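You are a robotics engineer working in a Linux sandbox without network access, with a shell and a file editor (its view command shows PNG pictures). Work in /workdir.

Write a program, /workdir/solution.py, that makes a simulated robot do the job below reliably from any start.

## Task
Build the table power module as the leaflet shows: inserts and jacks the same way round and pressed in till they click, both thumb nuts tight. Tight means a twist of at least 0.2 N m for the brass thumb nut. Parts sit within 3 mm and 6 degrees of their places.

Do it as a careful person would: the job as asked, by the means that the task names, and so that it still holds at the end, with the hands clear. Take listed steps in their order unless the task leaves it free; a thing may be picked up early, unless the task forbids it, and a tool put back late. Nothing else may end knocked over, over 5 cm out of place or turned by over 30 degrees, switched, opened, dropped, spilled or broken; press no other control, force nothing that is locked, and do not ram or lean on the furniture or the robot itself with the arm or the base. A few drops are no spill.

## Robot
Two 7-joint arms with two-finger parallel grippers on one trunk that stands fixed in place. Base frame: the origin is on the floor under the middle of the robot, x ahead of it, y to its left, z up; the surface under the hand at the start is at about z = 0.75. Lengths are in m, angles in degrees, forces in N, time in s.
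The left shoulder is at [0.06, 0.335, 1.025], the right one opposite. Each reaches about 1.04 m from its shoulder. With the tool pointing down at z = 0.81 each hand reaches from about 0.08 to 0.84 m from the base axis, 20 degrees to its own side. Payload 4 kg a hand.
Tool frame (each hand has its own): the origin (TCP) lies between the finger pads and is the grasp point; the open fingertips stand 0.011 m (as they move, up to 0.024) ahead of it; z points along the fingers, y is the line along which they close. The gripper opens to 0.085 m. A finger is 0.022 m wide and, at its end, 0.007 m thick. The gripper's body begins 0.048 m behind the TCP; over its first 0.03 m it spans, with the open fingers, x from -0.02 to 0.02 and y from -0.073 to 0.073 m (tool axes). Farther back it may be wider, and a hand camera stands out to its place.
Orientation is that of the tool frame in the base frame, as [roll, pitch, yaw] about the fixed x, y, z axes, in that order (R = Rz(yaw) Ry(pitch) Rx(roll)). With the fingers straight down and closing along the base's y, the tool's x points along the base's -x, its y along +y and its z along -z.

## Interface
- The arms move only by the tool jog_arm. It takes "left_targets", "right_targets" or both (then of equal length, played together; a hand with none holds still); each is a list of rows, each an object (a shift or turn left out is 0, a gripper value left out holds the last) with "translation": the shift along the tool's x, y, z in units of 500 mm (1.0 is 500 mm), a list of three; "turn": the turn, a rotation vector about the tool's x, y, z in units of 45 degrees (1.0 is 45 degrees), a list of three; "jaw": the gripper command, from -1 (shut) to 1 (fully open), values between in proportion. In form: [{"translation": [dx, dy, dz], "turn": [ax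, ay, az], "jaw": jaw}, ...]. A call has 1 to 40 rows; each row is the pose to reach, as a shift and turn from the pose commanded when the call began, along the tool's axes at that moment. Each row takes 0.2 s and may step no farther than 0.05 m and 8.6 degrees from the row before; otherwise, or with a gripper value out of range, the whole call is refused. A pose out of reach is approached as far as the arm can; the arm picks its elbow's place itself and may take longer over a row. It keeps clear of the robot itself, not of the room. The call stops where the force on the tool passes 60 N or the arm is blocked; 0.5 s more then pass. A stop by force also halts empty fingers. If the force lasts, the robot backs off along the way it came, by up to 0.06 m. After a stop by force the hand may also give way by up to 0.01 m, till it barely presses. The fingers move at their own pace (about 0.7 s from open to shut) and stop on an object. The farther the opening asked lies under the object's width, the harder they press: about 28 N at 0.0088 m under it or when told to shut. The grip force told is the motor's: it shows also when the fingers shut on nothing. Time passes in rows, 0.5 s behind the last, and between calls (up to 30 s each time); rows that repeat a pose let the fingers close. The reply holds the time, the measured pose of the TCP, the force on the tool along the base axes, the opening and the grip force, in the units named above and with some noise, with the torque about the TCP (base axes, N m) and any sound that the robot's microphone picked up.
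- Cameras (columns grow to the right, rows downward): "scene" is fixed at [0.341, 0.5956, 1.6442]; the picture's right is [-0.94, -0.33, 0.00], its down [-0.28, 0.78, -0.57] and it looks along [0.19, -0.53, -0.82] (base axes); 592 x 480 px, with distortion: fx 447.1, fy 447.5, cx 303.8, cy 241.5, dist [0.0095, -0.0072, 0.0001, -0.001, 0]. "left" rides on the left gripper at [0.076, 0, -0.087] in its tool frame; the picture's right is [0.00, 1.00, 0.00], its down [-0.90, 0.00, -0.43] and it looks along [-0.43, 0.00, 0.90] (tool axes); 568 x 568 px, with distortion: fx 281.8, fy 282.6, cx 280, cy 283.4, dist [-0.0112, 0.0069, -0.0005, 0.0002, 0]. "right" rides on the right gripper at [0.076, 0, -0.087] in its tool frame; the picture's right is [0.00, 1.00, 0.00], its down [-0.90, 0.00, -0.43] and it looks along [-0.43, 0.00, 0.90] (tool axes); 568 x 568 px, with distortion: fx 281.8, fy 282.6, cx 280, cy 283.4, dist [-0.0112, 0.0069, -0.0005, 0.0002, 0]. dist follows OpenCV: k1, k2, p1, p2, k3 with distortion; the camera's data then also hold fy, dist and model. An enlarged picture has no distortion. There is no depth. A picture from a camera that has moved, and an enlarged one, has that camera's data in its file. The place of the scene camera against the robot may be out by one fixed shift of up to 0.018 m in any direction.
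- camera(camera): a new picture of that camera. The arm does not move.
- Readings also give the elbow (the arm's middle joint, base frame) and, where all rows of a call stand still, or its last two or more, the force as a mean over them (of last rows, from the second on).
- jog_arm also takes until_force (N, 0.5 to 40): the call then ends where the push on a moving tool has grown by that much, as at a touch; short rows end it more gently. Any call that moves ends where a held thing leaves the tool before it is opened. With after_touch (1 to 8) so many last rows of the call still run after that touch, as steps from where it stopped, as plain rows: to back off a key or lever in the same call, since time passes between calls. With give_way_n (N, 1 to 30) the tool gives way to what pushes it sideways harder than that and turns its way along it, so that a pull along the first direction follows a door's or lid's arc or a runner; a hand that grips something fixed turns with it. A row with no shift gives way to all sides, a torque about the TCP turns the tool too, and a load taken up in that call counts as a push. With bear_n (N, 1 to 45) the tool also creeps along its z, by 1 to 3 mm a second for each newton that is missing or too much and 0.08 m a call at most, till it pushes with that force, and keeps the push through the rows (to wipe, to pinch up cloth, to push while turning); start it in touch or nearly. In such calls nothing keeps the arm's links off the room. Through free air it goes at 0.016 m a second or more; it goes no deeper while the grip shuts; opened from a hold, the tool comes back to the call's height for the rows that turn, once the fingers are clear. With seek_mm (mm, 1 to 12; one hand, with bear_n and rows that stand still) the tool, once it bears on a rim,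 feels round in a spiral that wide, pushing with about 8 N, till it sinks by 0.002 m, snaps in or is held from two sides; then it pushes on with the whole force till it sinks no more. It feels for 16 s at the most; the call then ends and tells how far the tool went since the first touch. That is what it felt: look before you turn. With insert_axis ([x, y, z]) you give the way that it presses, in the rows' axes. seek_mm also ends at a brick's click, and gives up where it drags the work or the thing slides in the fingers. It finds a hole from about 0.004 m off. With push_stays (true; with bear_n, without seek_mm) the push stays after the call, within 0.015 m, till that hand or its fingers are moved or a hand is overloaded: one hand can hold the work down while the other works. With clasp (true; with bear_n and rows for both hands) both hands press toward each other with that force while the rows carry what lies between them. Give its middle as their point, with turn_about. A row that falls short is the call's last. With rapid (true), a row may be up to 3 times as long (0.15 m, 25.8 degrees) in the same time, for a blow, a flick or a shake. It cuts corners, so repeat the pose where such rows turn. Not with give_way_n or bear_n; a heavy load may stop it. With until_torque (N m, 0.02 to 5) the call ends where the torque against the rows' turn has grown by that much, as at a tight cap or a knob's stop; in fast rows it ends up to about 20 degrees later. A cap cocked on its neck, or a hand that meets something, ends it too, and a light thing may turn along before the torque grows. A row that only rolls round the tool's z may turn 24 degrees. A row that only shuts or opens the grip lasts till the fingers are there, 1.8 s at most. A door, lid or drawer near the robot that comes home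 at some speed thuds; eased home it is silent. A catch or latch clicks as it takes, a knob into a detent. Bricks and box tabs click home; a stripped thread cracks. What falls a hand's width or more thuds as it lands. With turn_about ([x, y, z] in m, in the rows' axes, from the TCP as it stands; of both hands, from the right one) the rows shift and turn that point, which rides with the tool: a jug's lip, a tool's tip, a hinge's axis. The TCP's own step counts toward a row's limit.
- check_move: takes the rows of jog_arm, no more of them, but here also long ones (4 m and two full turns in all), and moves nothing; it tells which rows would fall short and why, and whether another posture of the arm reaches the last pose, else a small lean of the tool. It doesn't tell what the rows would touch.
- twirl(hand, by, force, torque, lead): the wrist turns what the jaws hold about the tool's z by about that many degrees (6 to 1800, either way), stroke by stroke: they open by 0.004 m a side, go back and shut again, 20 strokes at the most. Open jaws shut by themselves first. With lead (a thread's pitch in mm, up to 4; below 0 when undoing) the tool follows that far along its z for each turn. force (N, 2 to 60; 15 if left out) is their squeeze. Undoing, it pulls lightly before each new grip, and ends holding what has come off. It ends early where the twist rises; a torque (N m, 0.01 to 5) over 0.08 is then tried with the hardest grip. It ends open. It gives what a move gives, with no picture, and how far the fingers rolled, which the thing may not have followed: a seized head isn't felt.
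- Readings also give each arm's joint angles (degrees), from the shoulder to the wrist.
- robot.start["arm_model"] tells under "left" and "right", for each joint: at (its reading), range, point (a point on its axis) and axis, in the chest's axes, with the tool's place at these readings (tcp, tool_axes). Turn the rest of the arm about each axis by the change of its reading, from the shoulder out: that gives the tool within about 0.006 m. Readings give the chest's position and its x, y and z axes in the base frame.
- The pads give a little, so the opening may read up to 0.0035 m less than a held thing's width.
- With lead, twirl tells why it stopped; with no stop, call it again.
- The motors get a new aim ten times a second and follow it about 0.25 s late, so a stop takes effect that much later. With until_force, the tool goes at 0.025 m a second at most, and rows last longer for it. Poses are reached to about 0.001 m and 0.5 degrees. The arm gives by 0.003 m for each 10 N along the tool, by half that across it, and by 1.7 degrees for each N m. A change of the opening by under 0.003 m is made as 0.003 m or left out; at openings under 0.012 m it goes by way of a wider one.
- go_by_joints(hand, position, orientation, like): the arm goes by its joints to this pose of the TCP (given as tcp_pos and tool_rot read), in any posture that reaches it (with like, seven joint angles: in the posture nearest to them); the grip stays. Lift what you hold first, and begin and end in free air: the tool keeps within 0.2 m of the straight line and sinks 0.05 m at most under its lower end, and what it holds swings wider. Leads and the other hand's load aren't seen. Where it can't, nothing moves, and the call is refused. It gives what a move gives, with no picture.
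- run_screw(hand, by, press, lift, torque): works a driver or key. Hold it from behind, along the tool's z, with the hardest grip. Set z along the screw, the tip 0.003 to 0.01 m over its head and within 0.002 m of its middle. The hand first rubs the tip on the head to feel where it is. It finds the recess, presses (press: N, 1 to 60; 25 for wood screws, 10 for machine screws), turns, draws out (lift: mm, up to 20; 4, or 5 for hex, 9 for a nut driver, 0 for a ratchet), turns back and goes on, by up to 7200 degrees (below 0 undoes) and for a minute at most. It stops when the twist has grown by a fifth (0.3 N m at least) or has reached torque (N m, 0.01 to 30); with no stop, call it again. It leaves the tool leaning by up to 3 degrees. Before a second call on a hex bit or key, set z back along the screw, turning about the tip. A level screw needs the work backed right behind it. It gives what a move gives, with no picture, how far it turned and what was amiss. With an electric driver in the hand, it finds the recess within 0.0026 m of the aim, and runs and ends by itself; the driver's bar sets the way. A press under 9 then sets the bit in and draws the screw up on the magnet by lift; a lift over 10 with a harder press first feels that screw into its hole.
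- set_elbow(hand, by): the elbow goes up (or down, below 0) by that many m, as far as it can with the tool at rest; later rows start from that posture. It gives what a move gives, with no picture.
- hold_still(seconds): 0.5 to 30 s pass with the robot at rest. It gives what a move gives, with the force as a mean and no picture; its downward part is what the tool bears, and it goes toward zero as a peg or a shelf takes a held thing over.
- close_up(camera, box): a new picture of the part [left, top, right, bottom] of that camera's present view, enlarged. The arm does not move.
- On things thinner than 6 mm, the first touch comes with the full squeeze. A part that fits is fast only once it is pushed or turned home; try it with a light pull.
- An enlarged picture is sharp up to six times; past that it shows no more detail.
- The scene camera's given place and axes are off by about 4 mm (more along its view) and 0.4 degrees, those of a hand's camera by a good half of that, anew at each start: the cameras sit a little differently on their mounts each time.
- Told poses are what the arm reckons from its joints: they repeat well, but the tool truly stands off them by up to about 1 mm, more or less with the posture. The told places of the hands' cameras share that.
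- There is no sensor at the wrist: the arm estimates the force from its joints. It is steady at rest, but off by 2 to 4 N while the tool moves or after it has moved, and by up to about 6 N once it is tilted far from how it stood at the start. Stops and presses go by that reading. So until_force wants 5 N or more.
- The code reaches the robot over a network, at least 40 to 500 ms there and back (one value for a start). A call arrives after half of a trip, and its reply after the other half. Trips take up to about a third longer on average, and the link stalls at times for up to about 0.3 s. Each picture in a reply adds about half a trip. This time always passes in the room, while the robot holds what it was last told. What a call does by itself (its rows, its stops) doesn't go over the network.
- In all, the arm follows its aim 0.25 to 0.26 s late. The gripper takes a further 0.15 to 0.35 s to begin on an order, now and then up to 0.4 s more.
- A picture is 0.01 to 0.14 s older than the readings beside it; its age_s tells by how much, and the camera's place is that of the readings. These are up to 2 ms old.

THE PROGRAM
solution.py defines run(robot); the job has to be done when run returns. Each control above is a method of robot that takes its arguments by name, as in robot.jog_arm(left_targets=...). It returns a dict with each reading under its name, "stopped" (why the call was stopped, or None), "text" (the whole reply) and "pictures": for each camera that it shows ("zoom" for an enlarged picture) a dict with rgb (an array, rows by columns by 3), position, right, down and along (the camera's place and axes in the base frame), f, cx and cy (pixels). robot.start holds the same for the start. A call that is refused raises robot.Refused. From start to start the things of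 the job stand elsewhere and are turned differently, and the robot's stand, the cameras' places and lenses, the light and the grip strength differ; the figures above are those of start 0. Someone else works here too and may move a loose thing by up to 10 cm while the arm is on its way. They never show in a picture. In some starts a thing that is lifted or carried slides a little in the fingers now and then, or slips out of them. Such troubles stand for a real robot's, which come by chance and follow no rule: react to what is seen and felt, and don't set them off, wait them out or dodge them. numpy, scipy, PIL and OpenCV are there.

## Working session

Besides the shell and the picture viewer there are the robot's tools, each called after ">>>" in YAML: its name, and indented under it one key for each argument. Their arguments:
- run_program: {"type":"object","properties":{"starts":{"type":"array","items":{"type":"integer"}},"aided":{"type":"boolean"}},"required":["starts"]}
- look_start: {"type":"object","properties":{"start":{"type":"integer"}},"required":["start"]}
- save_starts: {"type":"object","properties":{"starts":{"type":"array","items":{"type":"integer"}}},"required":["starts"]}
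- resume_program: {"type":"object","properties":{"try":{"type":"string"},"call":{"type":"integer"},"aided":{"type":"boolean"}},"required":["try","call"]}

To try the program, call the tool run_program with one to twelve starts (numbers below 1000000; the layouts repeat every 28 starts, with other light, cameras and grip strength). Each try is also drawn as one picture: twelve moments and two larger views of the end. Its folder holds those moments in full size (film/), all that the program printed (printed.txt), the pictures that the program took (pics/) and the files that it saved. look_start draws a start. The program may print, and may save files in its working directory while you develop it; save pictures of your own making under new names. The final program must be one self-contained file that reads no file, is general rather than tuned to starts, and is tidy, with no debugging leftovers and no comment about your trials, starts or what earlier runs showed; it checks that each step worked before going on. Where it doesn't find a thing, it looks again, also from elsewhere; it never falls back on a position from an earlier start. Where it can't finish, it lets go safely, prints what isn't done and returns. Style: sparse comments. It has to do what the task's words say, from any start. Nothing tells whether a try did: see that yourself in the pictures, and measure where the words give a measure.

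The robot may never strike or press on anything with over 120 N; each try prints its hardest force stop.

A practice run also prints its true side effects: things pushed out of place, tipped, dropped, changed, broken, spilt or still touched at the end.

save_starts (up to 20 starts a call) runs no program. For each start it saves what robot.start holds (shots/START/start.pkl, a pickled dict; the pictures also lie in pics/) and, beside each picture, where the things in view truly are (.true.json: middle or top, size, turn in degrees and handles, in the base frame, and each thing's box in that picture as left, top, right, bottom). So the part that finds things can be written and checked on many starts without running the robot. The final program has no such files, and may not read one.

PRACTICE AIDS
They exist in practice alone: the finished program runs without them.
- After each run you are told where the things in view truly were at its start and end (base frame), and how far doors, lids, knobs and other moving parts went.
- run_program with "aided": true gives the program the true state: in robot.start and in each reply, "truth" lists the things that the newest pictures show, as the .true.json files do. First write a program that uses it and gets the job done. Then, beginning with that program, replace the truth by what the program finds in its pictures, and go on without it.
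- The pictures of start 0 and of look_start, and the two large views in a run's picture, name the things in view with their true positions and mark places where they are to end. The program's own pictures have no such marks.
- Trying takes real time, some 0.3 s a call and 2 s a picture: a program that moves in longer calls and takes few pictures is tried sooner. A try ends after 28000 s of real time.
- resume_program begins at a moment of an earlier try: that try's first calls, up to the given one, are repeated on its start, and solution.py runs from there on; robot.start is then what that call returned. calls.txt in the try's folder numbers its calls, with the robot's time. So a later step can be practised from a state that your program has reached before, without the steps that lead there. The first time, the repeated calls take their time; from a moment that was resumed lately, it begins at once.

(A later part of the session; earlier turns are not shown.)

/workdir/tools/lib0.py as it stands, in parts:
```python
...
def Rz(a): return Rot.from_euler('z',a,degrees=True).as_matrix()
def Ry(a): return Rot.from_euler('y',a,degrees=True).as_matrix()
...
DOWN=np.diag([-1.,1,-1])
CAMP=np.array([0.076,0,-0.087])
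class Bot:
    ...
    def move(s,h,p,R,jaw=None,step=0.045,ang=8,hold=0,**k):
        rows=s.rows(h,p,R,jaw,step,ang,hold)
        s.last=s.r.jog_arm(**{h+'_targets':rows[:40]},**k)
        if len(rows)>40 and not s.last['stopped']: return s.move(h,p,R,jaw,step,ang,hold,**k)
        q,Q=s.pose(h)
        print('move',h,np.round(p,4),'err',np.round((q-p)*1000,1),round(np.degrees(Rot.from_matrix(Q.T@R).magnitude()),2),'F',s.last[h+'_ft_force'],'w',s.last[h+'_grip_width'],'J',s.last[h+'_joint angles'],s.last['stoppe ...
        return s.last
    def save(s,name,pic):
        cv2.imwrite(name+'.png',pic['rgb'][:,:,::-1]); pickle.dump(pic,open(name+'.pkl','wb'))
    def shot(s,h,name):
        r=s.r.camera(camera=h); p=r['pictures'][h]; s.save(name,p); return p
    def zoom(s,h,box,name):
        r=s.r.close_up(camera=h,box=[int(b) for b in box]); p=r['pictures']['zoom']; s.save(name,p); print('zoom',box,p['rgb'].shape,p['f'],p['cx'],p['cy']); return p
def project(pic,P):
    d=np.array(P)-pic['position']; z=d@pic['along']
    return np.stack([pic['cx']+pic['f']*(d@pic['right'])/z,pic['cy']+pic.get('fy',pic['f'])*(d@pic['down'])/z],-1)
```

>>> run_program:
  starts: [0]
  aided: true

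```text
start 0: the program ran to its end; ended at 11 s after 23 calls; force stops 0; side effects: none; picture: runs/003_start0/film.png
truly, at the start (base frame, m): face frame middle [0.492, 0.05, 0.764], turned -90.0 degrees; switch insert middle [0.698, 0.12, 0.777], turned -63.0 degrees; socket insert middle [0.632, 0.375, 0.777], turned -59.0 degrees; socket insert middle [0.763, 0.309, 0.775], turned -55.0 degrees; socket insert middle [0.523, 0.315, 0.777], turned -121.0 degrees; charger insert middle [0.531, 0.446, 0.777], turned 119.0 degrees; data insert middle [0.674, -0.275, 0.777], turned 29.0 degrees; yellow data jack middle [0.631, -0.346, 0.765], turned -116.0 degrees; green data jack middle [0.497, -0.265, 0.765], turned -60.0 degrees; brass thumb nut middle [0.461, 0.384, 0.765], turned -110.0 degrees; brass thumb nut middle [0.607, -0.191, 0.765], turned -131.0 degrees; power module channel middle [0.607, 0.059, 0.791], turned -90.0 degrees; green work board middle [0.597, 0.05, 0.754], turned -90.0 degrees
truly, at the end (base frame, m): face frame middle [0.492, 0.05, 0.764], turned -90.0 degrees; switch insert middle [0.698, 0.12, 0.777], turned -63.0 degrees; socket insert middle [0.632, 0.375, 0.777], turned -59.0 degrees; socket insert middle [0.763, 0.309, 0.775], turned -55.0 degrees; socket insert middle [0.523, 0.315, 0.777], turned -121.0 degrees; charger insert middle [0.531, 0.446, 0.777], turned 119.0 degrees; data insert middle [0.674, -0.275, 0.777], turned 29.0 degrees; yellow data jack middle [0.631, -0.346, 0.765], turned -116.0 degrees; green data jack middle [0.497, -0.265, 0.765], turned -60.0 degrees; brass thumb nut middle [0.461, 0.384, 0.765], turned -110.0 degrees; brass thumb nut middle [0.607, -0.191, 0.765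], turned -131.0 degrees; power module leaflet middle [0.857, 0.05, 0.883], turned -90.0 degrees; power module channel middle [0.607, 0.059, 0.791], turned -90.0 degrees; green work board middle [0.597, 0.05, 0.754], turned -90.0 degrees; used paper cup middle [1.11, -0.037, 0.796], turned 46.0 degrees; used paper cup middle [1.016, 0.174, 0.796], turned -110.0 degrees
0.4] 0.41 F [-0.4, -0.2, 1.4] w 0.0853 J [1.7, 33.5, -23.5, 78.3, 35.8, 40.7, 141.0] None []
zoom [np.float64(210.80384923812068), np.float64(231.36551877246382), np.float64(360.8038492381207), np.float64(381.3655187724638)] (568, 568, 3) 1064.8 265.1 198.3
zoom [np.float64(210.66043914711463), np.float64(140.42416575541625), np.float64(360.66043914711463), np.float64(290.42416575541625)] (568, 568, 3) 1064.2 265.0 542.1
zoom [np.float64(210.41475055023488), np.float64(55.71838031181045), np.float64(360.4147505502349), np.float64(205.71838031181045)] (568, 568, 3) 1063.6 265.2 862.7
move left [0.7322 0.095  1.0223] err [0.1 0.1 0.2] 0.3 F [-1.0, -1.6, 0.6] w 0.0853 J [14.4, 37.7, -20.6, 70.1, 39.1, 47.7, 131.9] None []
zoom [np.float64(210.91227002672997), np.float64(232.27732196543042), np.float64(360.91227002672997), np.float64(382.2773219654304)] (568, 568, 3) 1064.8 265.1 194.6
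zoom [np.float64(210.99065724900242), np.float64(141.65518131366406), np.float64(360.9906572490024), np.float64(291.65518131366406)] (568, 568, 3) 1064.8 265.1 538.5
zoom [np.float64(210.8952833190254), np.float64(57.41178088153231), np.float64(360.8952833190254), np.float64(207.4117808815323)] (568, 568, 3) 1063.6 265.2 855.2
move left [0.7322 0.     1.0223] err [ 0.1 -0.2 -0.6] 0.22 F [0.4, -1.0, 0.0] w 0.0853 J [25.1, 44.4, -19.4, 57.2, 40.7, 55.9, 128.1] None []
zoom [np.float64(211.35707665685328), np.float64(233.91419726615743), np.float64(361.3570766568533), np.float64(383.91419726615743)] (568, 568, 3) 1064.2 261.2 190.8
zoom [np.float64(211.28534612785103), np.float64(142.9279132604226), np.float64(361.285346127851), np.float64(292.9279132604226)] (568, 568, 3) 1064.2 261.2 534.5
zoom [np.float64(211.0876133806497), np.float64(58.41373908244799), np.float64(361.0876133806497), np.float64(208.413739082448)] (568, 568, 3) 1063.1 261.3 851.1
move left [ 0.7322 -0.09    1.0223] err [ 0.6  1.7 -0.3] 0.57 F [0.4, -0.7, 0.1] w 0.0853 J [35.2, 54.2, -17.8, 36.9, 41.3, 67.2, 128.4] None []
zoom [np.float64(209.66549464542612), np.float64(233.50210803223547), np.float64(359.6654946454261), np.float64(383.50210803223547)] (568, 568, 3) 1064.8 268.8 190.7
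zoom [np.float64(209.22370795550052), np.float64(142.77676508973448), np.float64(359.2237079555005), np.float64(292.77676508973445)] (568, 568, 3) 1064.8 268.8 534.6
zoom [np.float64(208.66629300856044), np.float64(58.43645940046548), np.float64(358.66629300856044), np.float64(208.43645940046548)] (568, 568, 3) 1063.1 272.7 851.1
```

```bash
cd /workdir; ls runs/003_start0 runs/003_start0/*/ | head -100; head -30 runs/003_start0/calls.txt; sed -n 18,50p runs/003_start0/printed.txt
```

```text
runs/003_start0:
calls.txt
film
film.png
l0.pkl
l0.png
l1.pkl
l1.png
l2.pkl
l2.png
l3.pkl
l3.png
leaf.pkl
leaf.png
leaf_00.pkl
leaf_00.png
leaf_01.pkl
leaf_01.png
leaf_02.pkl
leaf_02.png
leaf_03.pkl
leaf_03.png
leaf_10.pkl
leaf_10.png
leaf_11.pkl
leaf_11.png
leaf_12.pkl
leaf_12.png
leaf_13.pkl
leaf_13.png
leaf_20.pkl
leaf_20.png
leaf_21.pkl
leaf_21.png
leaf_22.pkl
leaf_22.png
leaf_23.pkl
leaf_23.png
leaf_all.pkl
leaf_all.png
pics
printed.txt
solution.py

runs/003_start0/film/:
00_0s.png
01_0s.png
02_0s.png
03_6s.png
04_6s.png
05_6s.png
06_6s.png
07_6s.png
08_6s.png
09_11s.png
10_11s.png
11_11s.png

runs/003_start0/pics/:
000_left.json
000_left.png
000_right.json
000_right.png
000_scene.json
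000_scene.png
002_left.json
002_left.png
003_zoom.json
003_zoom.png
005_left.json
005_left.png
006_zoom.json
006_zoom.png
007_zoom.json
007_zoom.png
008_zoom.json
008_zoom.png
011_left.json
011_left.png
012_zoom.json
012_zoom.png
013_zoom.json
013_zoom.png
014_zoom.json
014_zoom.png
016_left.json
016_left.png
017_zoom.json
017_zoom.png
018_zoom.json
018_zoom.png
019_zoom.json
019_zoom.png
021_left.json
021_left.png
022_zoom.json
022_zoom.png
023_zoom.json
023_zoom.png
024_zoom.json
1 2.2 s jog_arm
2 2.3 s camera
3 2.5 s close_up
4 4.1 s jog_arm
5 4.2 s camera
6 4.4 s close_up
7 4.7 s close_up
8 4.9 s close_up
9 6.3 s jog_arm
10 6.4 s camera
11 6.7 s close_up
12 6.9 s close_up
13 7.1 s close_up
14 8.6 s jog_arm
15 8.7 s camera
16 8.9 s close_up
17 9.1 s close_up
18 9.4 s close_up
19 10.5 s jog_arm
20 10.6 s camera
21 10.9 s close_up
22 11.1 s close_up
23 11.3 s close_up
chest position: [0.0001, 0.0, 1.0248]
chest axes: [[1.0, 0.0, 0.0], [0.0, 1.0, 0.0], [0.0, 0.0, 1.0]]
move left [0.6622 0.05   1.0223] err [-0.1 -0.5 -0.3] 0.28 F [-0.8, -1.5, -0.3] w 0.0853 J [22.5, 32.3, -18.3, 79.1, 41.6, 47.4, 121.4] None []
clock: 2.2
left_tcp_pos: [0.6621, 0.0495, 1.022]
left_tool_rot: [179.8, 34.8, 180.0]
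left_ft_force: [-0.8, -1.5, -0.3]
left_torque: [0.09, 0.02, 0.0]
left_grip_width: 0.0853
left_grip_force: 0.0
left_joint angles: [22.5, 32.3, -18.3, 79.1, 41.6, 47.4, 121.4]
left_elbow: [0.268, 0.25, 1.3821]
right_tcp_pos: [0.496, -0.2218, 1.0177]
right_tool_rot: [-180.0, 0.1, 180.0]
right_ft_force: [1.2, 0.5, -0.4]
right_torque: [-0.05, 0.16, 0.03]
right_grip_width: 0.0853
right_grip_force: 0.0
right_joint angles: [-22.9, 32.7, -61.3, 84.9, 28.8, 79.3, 140.2]
right_elbow: [0.2608, -0.4249, 1.382]
left joints allow a turn about the tool's z of: [60.0, -360.0]
chest position: [0.0001, 0.0, 1.0248]
chest axes: [[1.0, -0.0001, 0.0], [0.0001, 1.0, 0.0], [0.0, 0.0, 1.0]]
[280.33090514 276.54420194]
zoom [np.float64(90.33090514070642), np.float64(146.5442019351109), np.float64(470.3309051407064), np.float64(406.5442019351109)] (568, 568, 3) 419.2 284.1 294.7
move left [0.7322 0.19   1.0223] err [0.1 0.  0.4] 0.41 F [-0.4, -0.2, 1.4] w 0.0853 J [1.7, 33.5, -23.5, 78.3, 35.8, 40.7, 141.0] None []
zoom [np.float64(210.80384923812068), np.float64(231.36551877246382), np.float64(360.8038492381207), np.float64(381.3655187724638)] (568, 568, 3) 1064.8 265.1 198.3
zoom [np.float64(210.66043914711463), np.float64(140.42416575541625), np.float64(360.66043914711463), np.float64(290.42416575541625)] (568, 568, 3) 1064.2 265.0 542.1
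zoom [np.float64(210.41475055023488), np.float64(55.71838031181045), np.float64(360.4147505502349), np.float64(205.71838031181045)] (568, 568, 3) 1063.6 265.2 862.7
move left [0.7322 0.095  1.0223] err [0.1 0.1 0.2] 0.3 F [-1.0, -1.6, 0.6] w 0.0853 J [14.4, 37.7, -20.6, 70.1, 39.1, 47.7, 131.9] None []
zoom [np.float64(210.91227002672997), np.float64(232.27732196543042), np.float64(360.91227002672997), np.float64(382.2773219654304)] (568, 568, 3) 1064.8 265.1 194.6
zoom [np.float64(210.99065724900242), np.float64(141.65518131366406), np.float64(360.9906572490024), np.float64(291.65518131366406)] (568, 568, 3) 1064.8 265.1 538.5
zoom [np.float64(210.8952833190254), np.float64(57.41178088153231), np.float64(360.8952833190254), np.float64(207.4117808815323)] (568, 568, 3) 1063.6 265.2 855.2
```

```bash
cd /workdir; cat > tools/mont.py <<'E'
import sys
from PIL import Image, ImageDraw
# mont.py out cols size [rot] files...
out,cols,size=sys.argv[1],int(sys.argv[2]),int(sys.argv[3]); fs=sys.argv[4:]
rot=0
if fs[0]=='rot': rot=180; fs=fs[1:]
rows=(len(fs)+cols-1)//cols
W=Image.new('RGB',(cols*size,rows*size))
for i,f in enumerate(fs):
    im=Image.open(f).convert('RGB').rotate(rot); s=size/max(im.size); im=im.resize((int(im.size[0]*s),int(im.size[1]*s)),Image.LANCZOS)
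    ImageDraw.Draw(im).text((3,3),f.split('/')[-1],fill=(255,255,0))
    W.paste(im,((i%cols)*size,(i//cols)*size))
W.save(out)
E
cd runs/003_start0; python3 ../../tools/mont.py ../../view/a.png 1 1100 rot leaf_all.png;  python3 ../../tools/mont.py ../../view/b.png 4 480 rot leaf_0?.png leaf_1?.png leaf_2?.png
```

```text
(no output)
```

View /workdir/view/a.png

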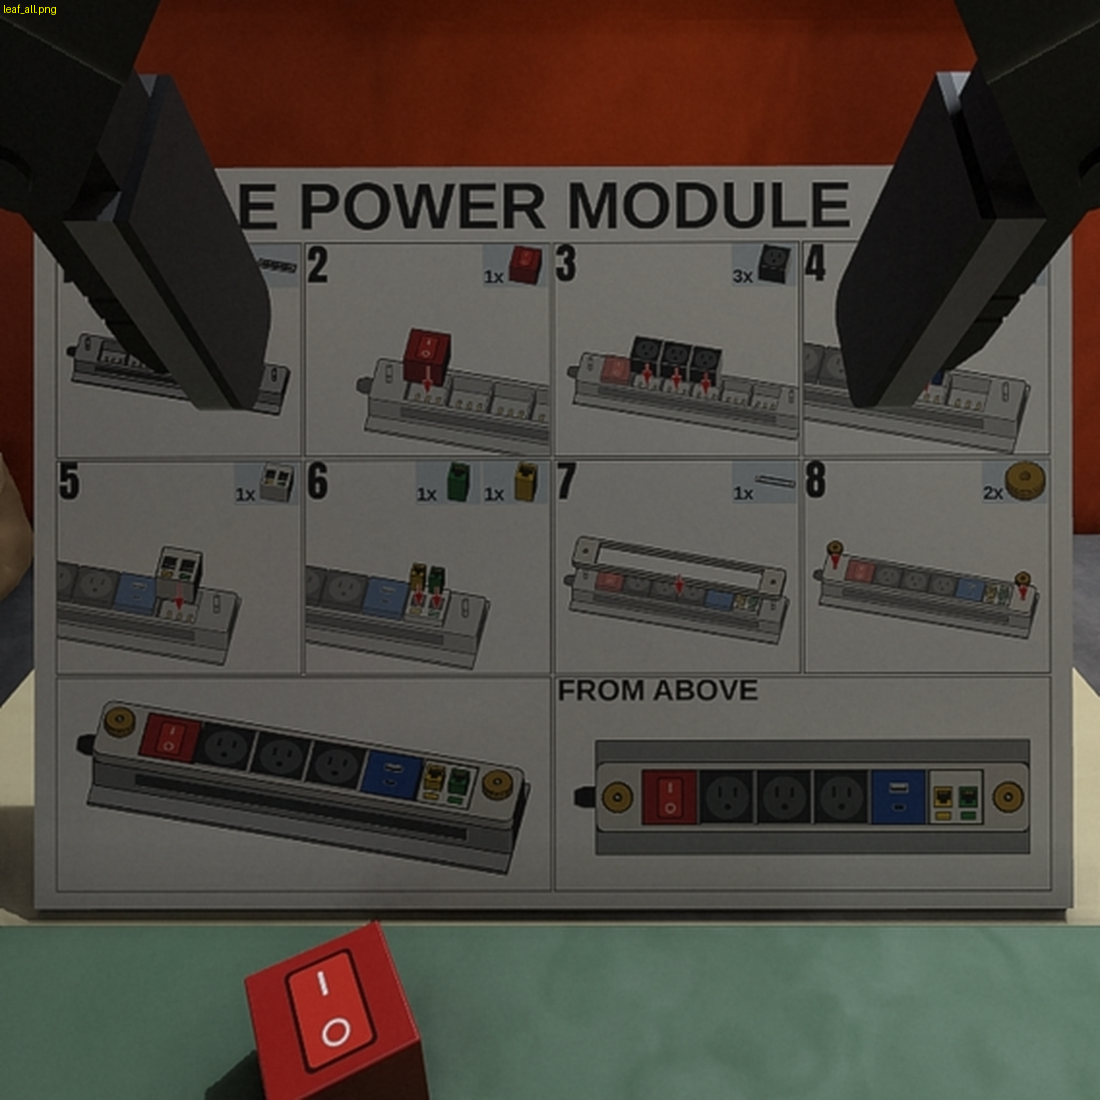

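View /workdir/view/b.png

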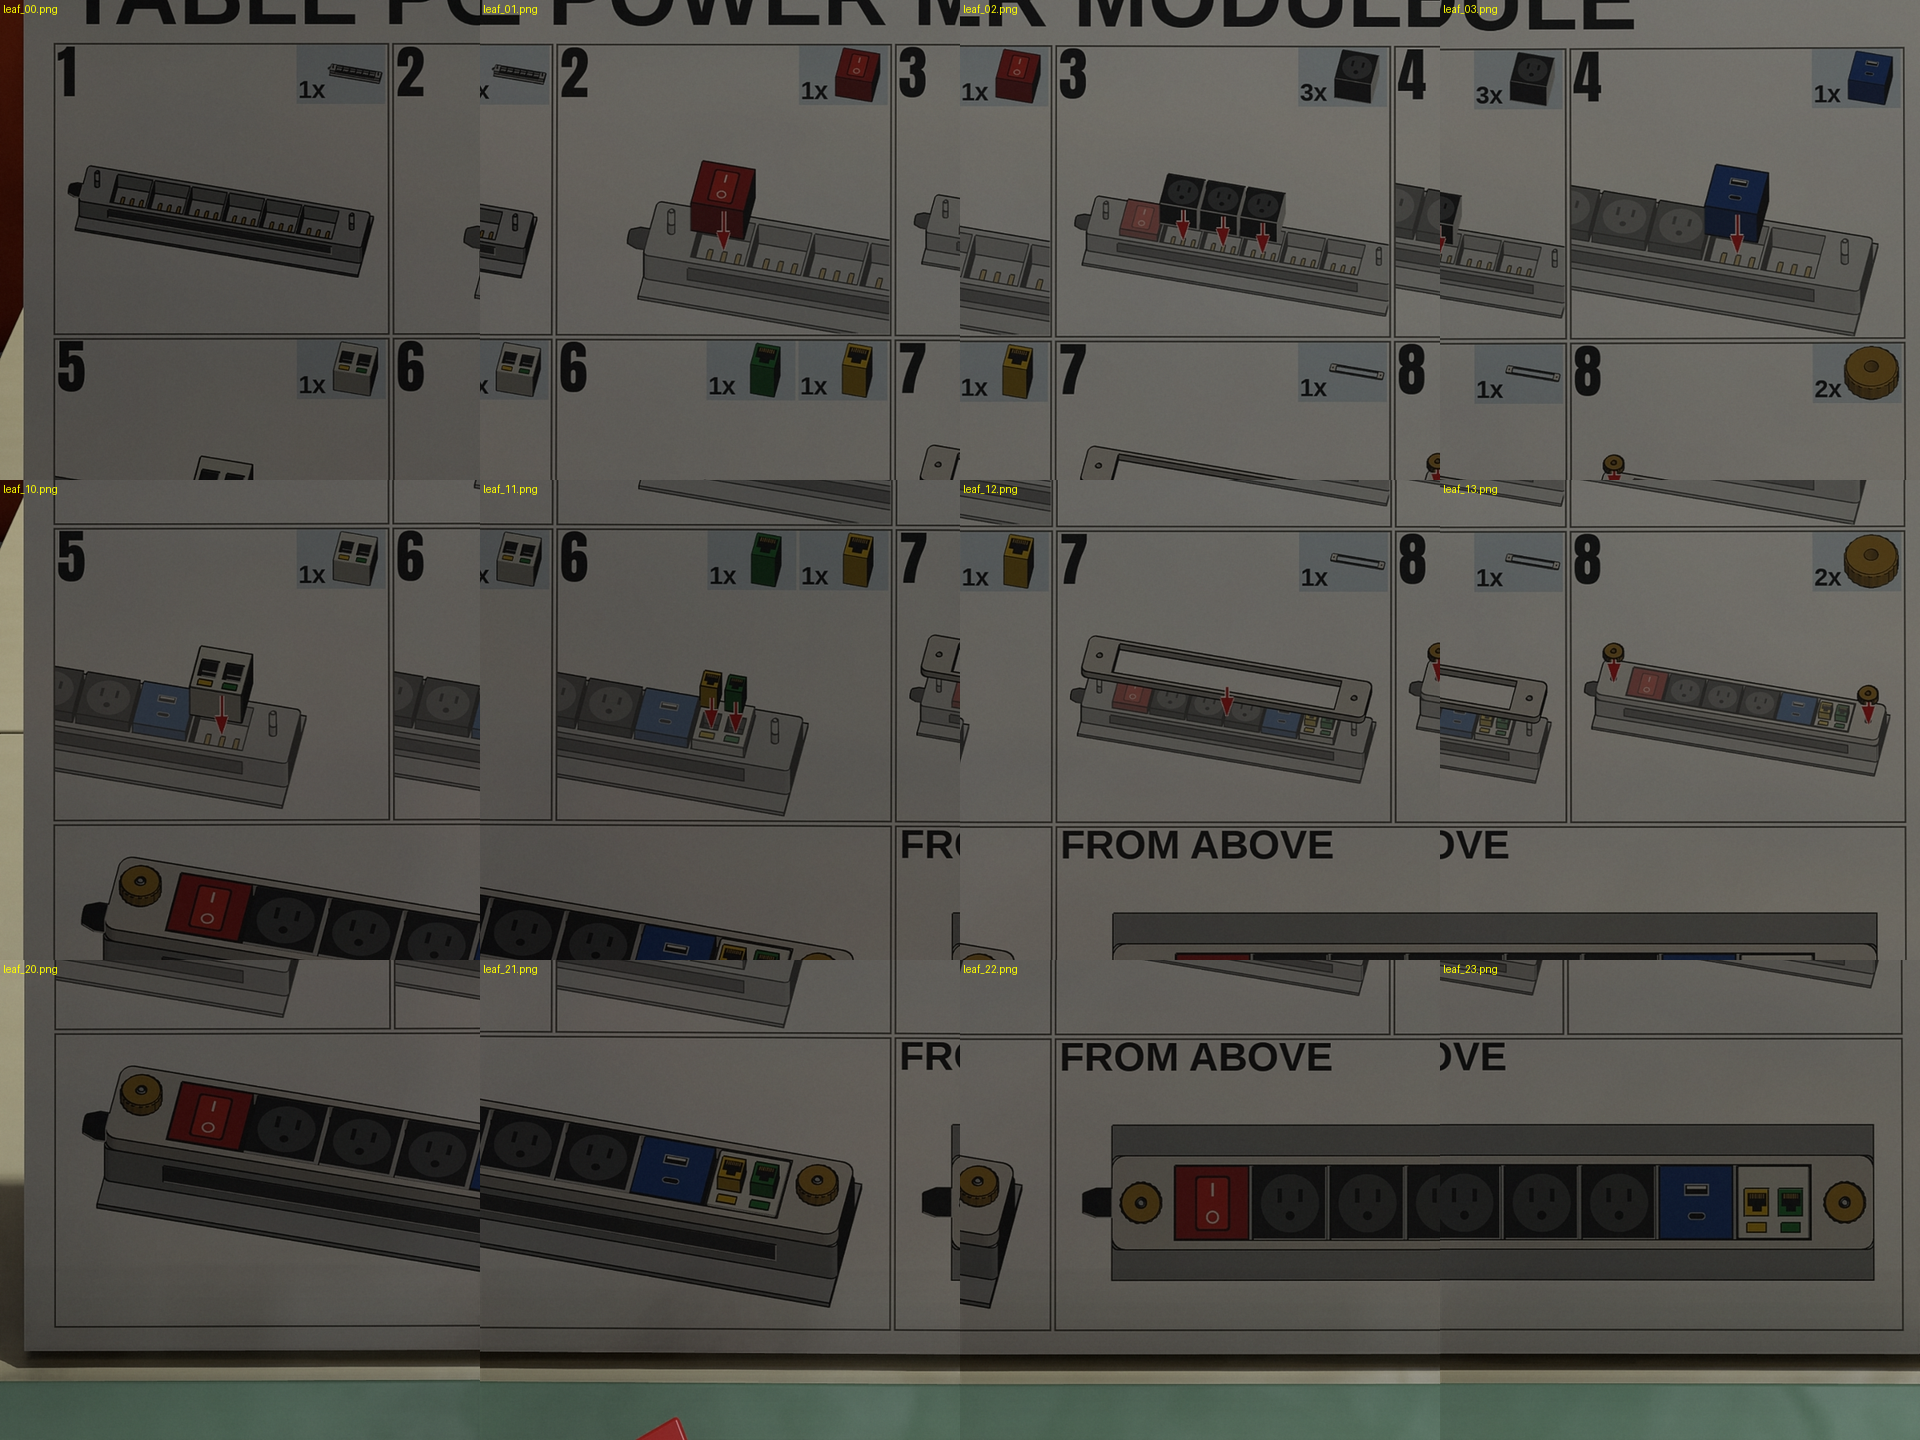

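```bash
cd /workdir; cat tools/lib0.py > solution.py; cat >> solution.py <<'E'
def run(robot):
    b=Bot(robot)
    T=robot.start['truth']
    print(type(T)); print(T if not isinstance(T,list) else T[0])
    def view(h,P,name,d=0.2,pitch=0,yaw=0,half=0.04):
        R=Rz(yaw)@Ry(pitch)@DOWN
        al=R@np.array([-0.43,0,0.90]); al/=np.linalg.norm(al)
        dn=R@np.array([-0.90,0,-0.43])
        cam=np.array(P)-al*d+dn*0.02
        b.move(h,cam-R@CAMP,R)
        p=b.shot(h,name+'_full')
        c=project(p,P); hh=max(47,half/d*282)
        b.zoom(h,[c[0]-hh,c[1]-hh,c[0]+hh,c[1]+hh],name)
    view('right',[0.497,-0.265,0.765],'gj_top',0.17,25)
    view('right',[0.497,-0.265,0.765],'gj_a',0.17,-15,30)
    view('right',[0.497,-0.265,0.765],'gj_b',0.17,-15,-60)
    view('right',[0.631,-0.346,0.765],'yj_top',0.17,25)
    view('right',[0.631,-0.346,0.765],'yj_a',0.17,-15,60)
    view('right',[0.631,-0.346,0.765],'yj_b',0.17,-15,-30)
    view('right',[0.674,-0.275,0.79],'data_top',0.17,25)
    view('right',[0.674,-0.275,0.78],'data_a',0.17,-15)
    view('right',[0.607,-0.191,0.765],'nut_top',0.17,25)
    view('right',[0.607,-0.191,0.765],'nut_a',0.17,-15)
    view('right',[0.607,-0.09,0.80],'ch_top',0.17,25,half=0.06)
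    view('right',[0.607,-0.09,0.80],'ch_a',0.19,-25,half=0.06)
    view('right',[0.607,-0.09,0.80],'ch_b',0.19,-20,80,half=0.06)
    view('right',[0.492,-0.10,0.77],'fr_top',0.17,25,half=0.05)
    view('right',[0.492,-0.10,0.77],'fr_a',0.17,-20,half=0.05)
    b.move('right',[0.45,-0.35,1.05],DOWN)
    view('left',[0.607,0.2,0.80],'chl_top',0.17,25,half=0.06)
    view('left',[0.607,0.2,0.80],'chl_a',0.19,-25,half=0.06)
    view('left',[0.523,0.315,0.79],'sock_top',0.17,25)
    view('left',[0.523,0.315,0.78],'sock_a',0.17,-15)
    view('left',[0.531,0.446,0.79],'chg_top',0.17,25)
    view('left',[0.531,0.446,0.78],'chg_a',0.17,-15)
    view('left',[0.698,0.12,0.79],'sw_top',0.17,20)
    view('left',[0.698,0.12,0.79],'sw_a',0.17,-10)
    view('left',[0.763,0.309,0.78],'sockt_a',0.17,0)
E
```

```text
(no output)
```

>>> run_program:
  starts: [0]
  aided: true

```text
start 0: the program ran to its end; ended at 74 s after 73 calls; force stops 0; side effects: none; picture: runs/004_start0/film.png
truly, at the start (base frame, m): face frame middle [0.492, 0.05, 0.764], turned -90.0 degrees; switch insert middle [0.698, 0.12, 0.777], turned -63.0 degrees; socket insert middle [0.632, 0.375, 0.777], turned -59.0 degrees; socket insert middle [0.763, 0.309, 0.775], turned -55.0 degrees; socket insert middle [0.523, 0.315, 0.777], turned -121.0 degrees; charger insert middle [0.531, 0.446, 0.777], turned 119.0 degrees; data insert middle [0.674, -0.275, 0.777], turned 29.0 degrees; yellow data jack middle [0.631, -0.346, 0.765], turned -116.0 degrees; green data jack middle [0.497, -0.265, 0.765], turned -60.0 degrees; brass thumb nut middle [0.461, 0.384, 0.765], turned -110.0 degrees; brass thumb nut middle [0.607, -0.191, 0.765], turned -131.0 degrees; power module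 channel middle [0.607, 0.059, 0.791], turned -90.0 degrees; green work board middle [0.597, 0.05, 0.754], turned -90.0 degrees
truly, at the end (base frame, m): 
36)] (568, 568, 3) 802.4 279.6 326.2
move left [0.5786 0.2    0.8894] err [1.1 0.6 0.1] 0.21 F [-1.2, 0.2, -0.9] w 0.0853 J [8.2, 28.3, -13.9, 108.9, 38.0, 23.8, 128.4] None []
zoom [np.float64(191.10953698418118), np.float64(162.40063439667938), np.float64(369.2148001420759), np.float64(340.5058975545741)] (568, 568, 3) 897.0 284.1 386.9
move left [0.5735 0.315  0.8492] err [-0.2 -0.3  0.9] 0.29 F [0.7, -0.4, 2.0] w 0.0853 J [-10.0, 60.6, -29.4, 54.7, 20.5, 94.4, 165.8] None []
zoom [np.float64(212.70453817769146), np.float64(184.24073131567275), np.float64(345.4104205306327), np.float64(316.94661366861396)] (568, 568, 3) 1201.7 290.5 426.2
move left [0.5236 0.315  0.8578] err [-0.3  0.7 -0.4] 0.33 F [-0.6, 1.6, 1.3] w 0.0853 J [-30.1, 35.2, -46.5, 113.6, 51.2, 35.5, 131.0] None []
zoom [np.float64(212.43535474074378), np.float64(184.3612731882302), np.float64(345.141237093685), np.float64(317.06715554117136)] (568, 568, 3) 1201.7 290.5 424.0
move left [0.5815 0.446  0.8492] err [ 0.7 -0.5  1.4] 0.51 F [-0.1, 0.8, 1.9] w 0.0853 J [-23.4, 66.2, -42.3, 47.7, 36.3, 101.6, 173.2] None []
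zoom [np.float64(214.26053690050503), np.float64(182.5822071988971), np.float64(346.96641925344625), np.float64(315.2880895518383)] (568, 568, 3) 1205.3 283.9 433.0
move left [0.5316 0.446  0.8578] err [-0.7 -0.6  0.2] 0.26 F [1.3, -1.1, 0.8] w 0.0853 J [-57.3, 48.8, -67.3, 108.8, 63.5, 48.9, 140.8] None []
zoom [np.float64(214.36856289519199), np.float64(185.12283631028862), np.float64(347.0744452481332), np.float64(317.82871866322984)] (568, 568, 3) 1201.7 281.8 421.8
move left [0.7431 0.12   0.8534] err [-42.7  66.4   0.3] 7.41 F [0.6, 0.4, 1.5] w 0.0853 J [9.9, 79.1, -54.1, 5.5, 50.3, 109.8, 164.6] None []
zoom [np.float64(105.58396692769249), np.float64(239.85580786340608), np.float64(238.2898492806337), np.float64(372.5616902163473)] (568, 568, 3) 1195.8 746.0 189.6
move left [0.7054 0.12   0.8674] err [-0.7  0.  -0. ] 0.15 F [-1.7, 0.2, 1.8] w 0.0853 J [-0.6, 63.5, -57.3, 56.8, 57.1, 73.9, 133.4] None []
zoom [np.float64(213.95775669323268), np.float64(183.8831607929024), np.float64(346.6636390461739), np.float64(316.5890431458436)] (568, 568, 3) 1201.7 286.0 428.4
move left [0.7837 0.309  0.855 ] err [-0.5 -1.4 -1.4] 0.36 F [-0.5, 1.6, 1.1] w 0.0853 J [2.2, 80.4, -112.4, 2.2, 112.1, 100.1, 175.6] None []
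zoom [np.float64(216.24683766884982), np.float64(184.1479157506168), np.float64(348.95272002179104), np.float64(316.85379810355795)] (568, 568, 3) 1211.3 275.3 427.2
```

```bash
cd /workdir/runs/004_start0; head -3 printed.txt | cut -c1-400; grep move printed.txt; python3 ../../tools/mont.py ../../view/a.png 4 450 gj_top.png gj_a.png gj_b.png yj_top.png yj_a.png yj_b.png data_top.png data_a.png nut_top.png nut_a.png fr_top.png fr_a.png;  python3 ../../tools/mont.py ../../view/b.png 4 450 ch_top.png ch_a.png ch_b.png chl_top.png chl_a.png sock_top.png sock_a.png chg_top.png chg_a.png sw_top.png sw_a.png sockt_a.png
```

```text
<class 'list'>
{'name': 'face frame', 'centre': [0.492, 0.05, 0.764], 'size': [0.364, 0.058, 0.012], 'yaw': -90.0, 'tilt': 0, 'foot_top_z': [0.758, 0.77]}
move right [ 0.5475 -0.265   0.8242] err [-0.5 -0.1 -0.3] 0.2 F [3.0, 0.2, 1.4] w 0.0853 J [-13.3, 65.1, -48.4, 62.3, 33.2, 92.0, 150.6] None []
move right [ 0.5475 -0.265   0.8242] err [-0.5 -0.1 -0.3] 0.2 F [3.0, 0.2, 1.4] w 0.0853 J [-13.3, 65.1, -48.4, 62.3, 33.2, 92.0, 150.6] None []
move right [ 0.4975 -0.2647  0.8428] err [0.7 0.4 0.6] 0.51 F [1.6, -1.3, -0.5] w 0.0853 J [-35.9, 42.1, -59.5, 117.4, 59.1, 36.1, 150.5] None []
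move right [ 0.4973 -0.2655  0.8428] err [ 0.  -0.6 -1. ] 0.22 F [0.4, 1.6, -1.0] w 0.0853 J [-2.0, 35.4, -29.6, 108.3, 44.7, 47.7, 64.1] None []
move right [ 0.6815 -0.346   0.8242] err [-13.1   5.7   1.1] 4.71 F [2.9, 0.7, 0.5] w 0.0853 J [-3.6, 81.3, -46.2, 9.0, 43.9, 115.0, 172.6] None []
move right [ 0.6313 -0.3455  0.8428] err [14.7  2.6 -7.7] 30.36 F [2.3, 0.8, -2.1] w 0.0853 J [-27.8, 89.7, -111.3, 66.2, 93.8, 109.5, 174.9] None []
move right [ 0.6315 -0.3463  0.8428] err [ 0.4 -0.3  0.7] 0.1 F [1.9, 0.6, -0.4] w 0.0853 J [-33.8, 80.6, -96.8, 90.4, 95.5, 95.9, 94.0] None []
move right [ 0.7245 -0.275   0.8492] err [-23.3 -17.3  -1.7] 11.85 F [2.5, -0.3, 0.5] w 0.0853 J [3.4, 81.5, -86.4, 1.0, 85.1, 114.0, 168.1] None []
move right [ 0.6746 -0.275   0.8578] err [-0.4  0.  -0.5] 0.14 F [1.5, -0.2, -1.2] w 0.0853 J [-27.8, 77.6, -93.6, 82.1, 90.6, 86.6, 124.9] None []
move right [ 0.6575 -0.191   0.8242] err [ 0.7 -4.2  1.9] 2.4 F [1.9, 0.9, 0.0] w 0.0853 J [10.6, 84.1, -84.7, 2.1, 79.1, 117.7, 165.9] None []
move right [ 0.6076 -0.191   0.8428] err [ 0.4 -1.   0.7] 0.34 F [2.6, -1.1, -0.9] w 0.0853 J [-21.7, 71.0, -85.2, 93.6, 85.7, 79.6, 107.5] None []
move right [ 0.6575 -0.09    0.8592] err [ -8.4 -15.9  -3.5] 6.41 F [1.6, 2.1, -0.3] w 0.0853 J [15.8, 80.7, -78.5, 6.8, 69.5, 114.9, 155.3] None []
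move right [ 0.5786 -0.09    0.8894] err [ 0.9 -0.1  1. ] 0.37 F [1.0, -0.9, -1.2] w 0.0853 J [-8.7, 62.2, -81.6, 98.3, 88.7, 78.0, 90.1] None []
move right [ 0.6034 -0.1101  0.8916] err [-4.7  4.2 -1.3] 15.03 F [1.4, -0.8, -0.1] w 0.0853 J [-19.2, 85.7, -110.6, 87.9, 88.5, 89.6, 175.3] None []
move right [ 0.5425 -0.1     0.8292] err [-0.2 -0.6  0.6] 0.32 F [1.6, 0.0, -0.3] w 0.0853 J [-0.1, 79.7, -81.1, 51.2, 57.0, 105.5, 127.3] None []
move right [ 0.4858 -0.1     0.8476] err [-0.4  0.1  0.2] 0.3 F [1.8, -1.1, -0.7] w 0.0853 J [-8.8, 59.9, -79.1, 112.5, 85.5, 73.2, 76.8] None []
move right [ 0.45 -0.35  1.05] err [1.4 0.3 0.1] 0.41 F [0.1, 0.7, -0.7] w 0.0853 J [-50.3, 50.9, -104.6, 90.4, 49.6, 101.1, 130.8] None []
move left [0.6575 0.2    0.8592] err [-12.6  -1.2   9.3] 1.3 F [0.3, 1.8, 1.9] w 0.0853 J [9.9, 76.0, -7.2, 9.8, 2.1, 117.5, 167.5] None []
move left [0.5786 0.2    0.8894] err [1.1 0.6 0.1] 0.21 F [-1.2, 0.2, -0.9] w 0.0853 J [8.2, 28.3, -13.9, 108.9, 38.0, 23.8, 128.4] None []
move left [0.5735 0.315  0.8492] err [-0.2 -0.3  0.9] 0.29 F [0.7, -0.4, 2.0] w 0.0853 J [-10.0, 60.6, -29.4, 54.7, 20.5, 94.4, 165.8] None []
move left [0.5236 0.315  0.8578] err [-0.3  0.7 -0.4] 0.33 F [-0.6, 1.6, 1.3] w 0.0853 J [-30.1, 35.2, -46.5, 113.6, 51.2, 35.5, 131.0] None []
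move left [0.5815 0.446  0.8492] err [ 0.7 -0.5  1.4] 0.51 F [-0.1, 0.8, 1.9] w 0.0853 J [-23.4, 66.2, -42.3, 47.7, 36.3, 101.6, 173.2] None []
move left [0.5316 0.446  0.8578] err [-0.7 -0.6  0.2] 0.26 F [1.3, -1.1, 0.8] w 0.0853 J [-57.3, 48.8, -67.3, 108.8, 63.5, 48.9, 140.8] None []
move left [0.7431 0.12   0.8534] err [-42.7  66.4   0.3] 7.41 F [0.6, 0.4, 1.5] w 0.0853 J [9.9, 79.1, -54.1, 5.5, 50.3, 109.8, 164.6] None []
move left [0.7054 0.12   0.8674] err [-0.7  0.  -0. ] 0.15 F [-1.7, 0.2, 1.8] w 0.0853 J [-0.6, 63.5, -57.3, 56.8, 57.1, 73.9, 133.4] None []
move left [0.7837 0.309  0.855 ] err [-0.5 -1.4 -1.4] 0.36 F [-0.5, 1.6, 1.1] w 0.0853 J [2.2, 80.4, -112.4, 2.2, 112.1, 100.1, 175.6] None []
```

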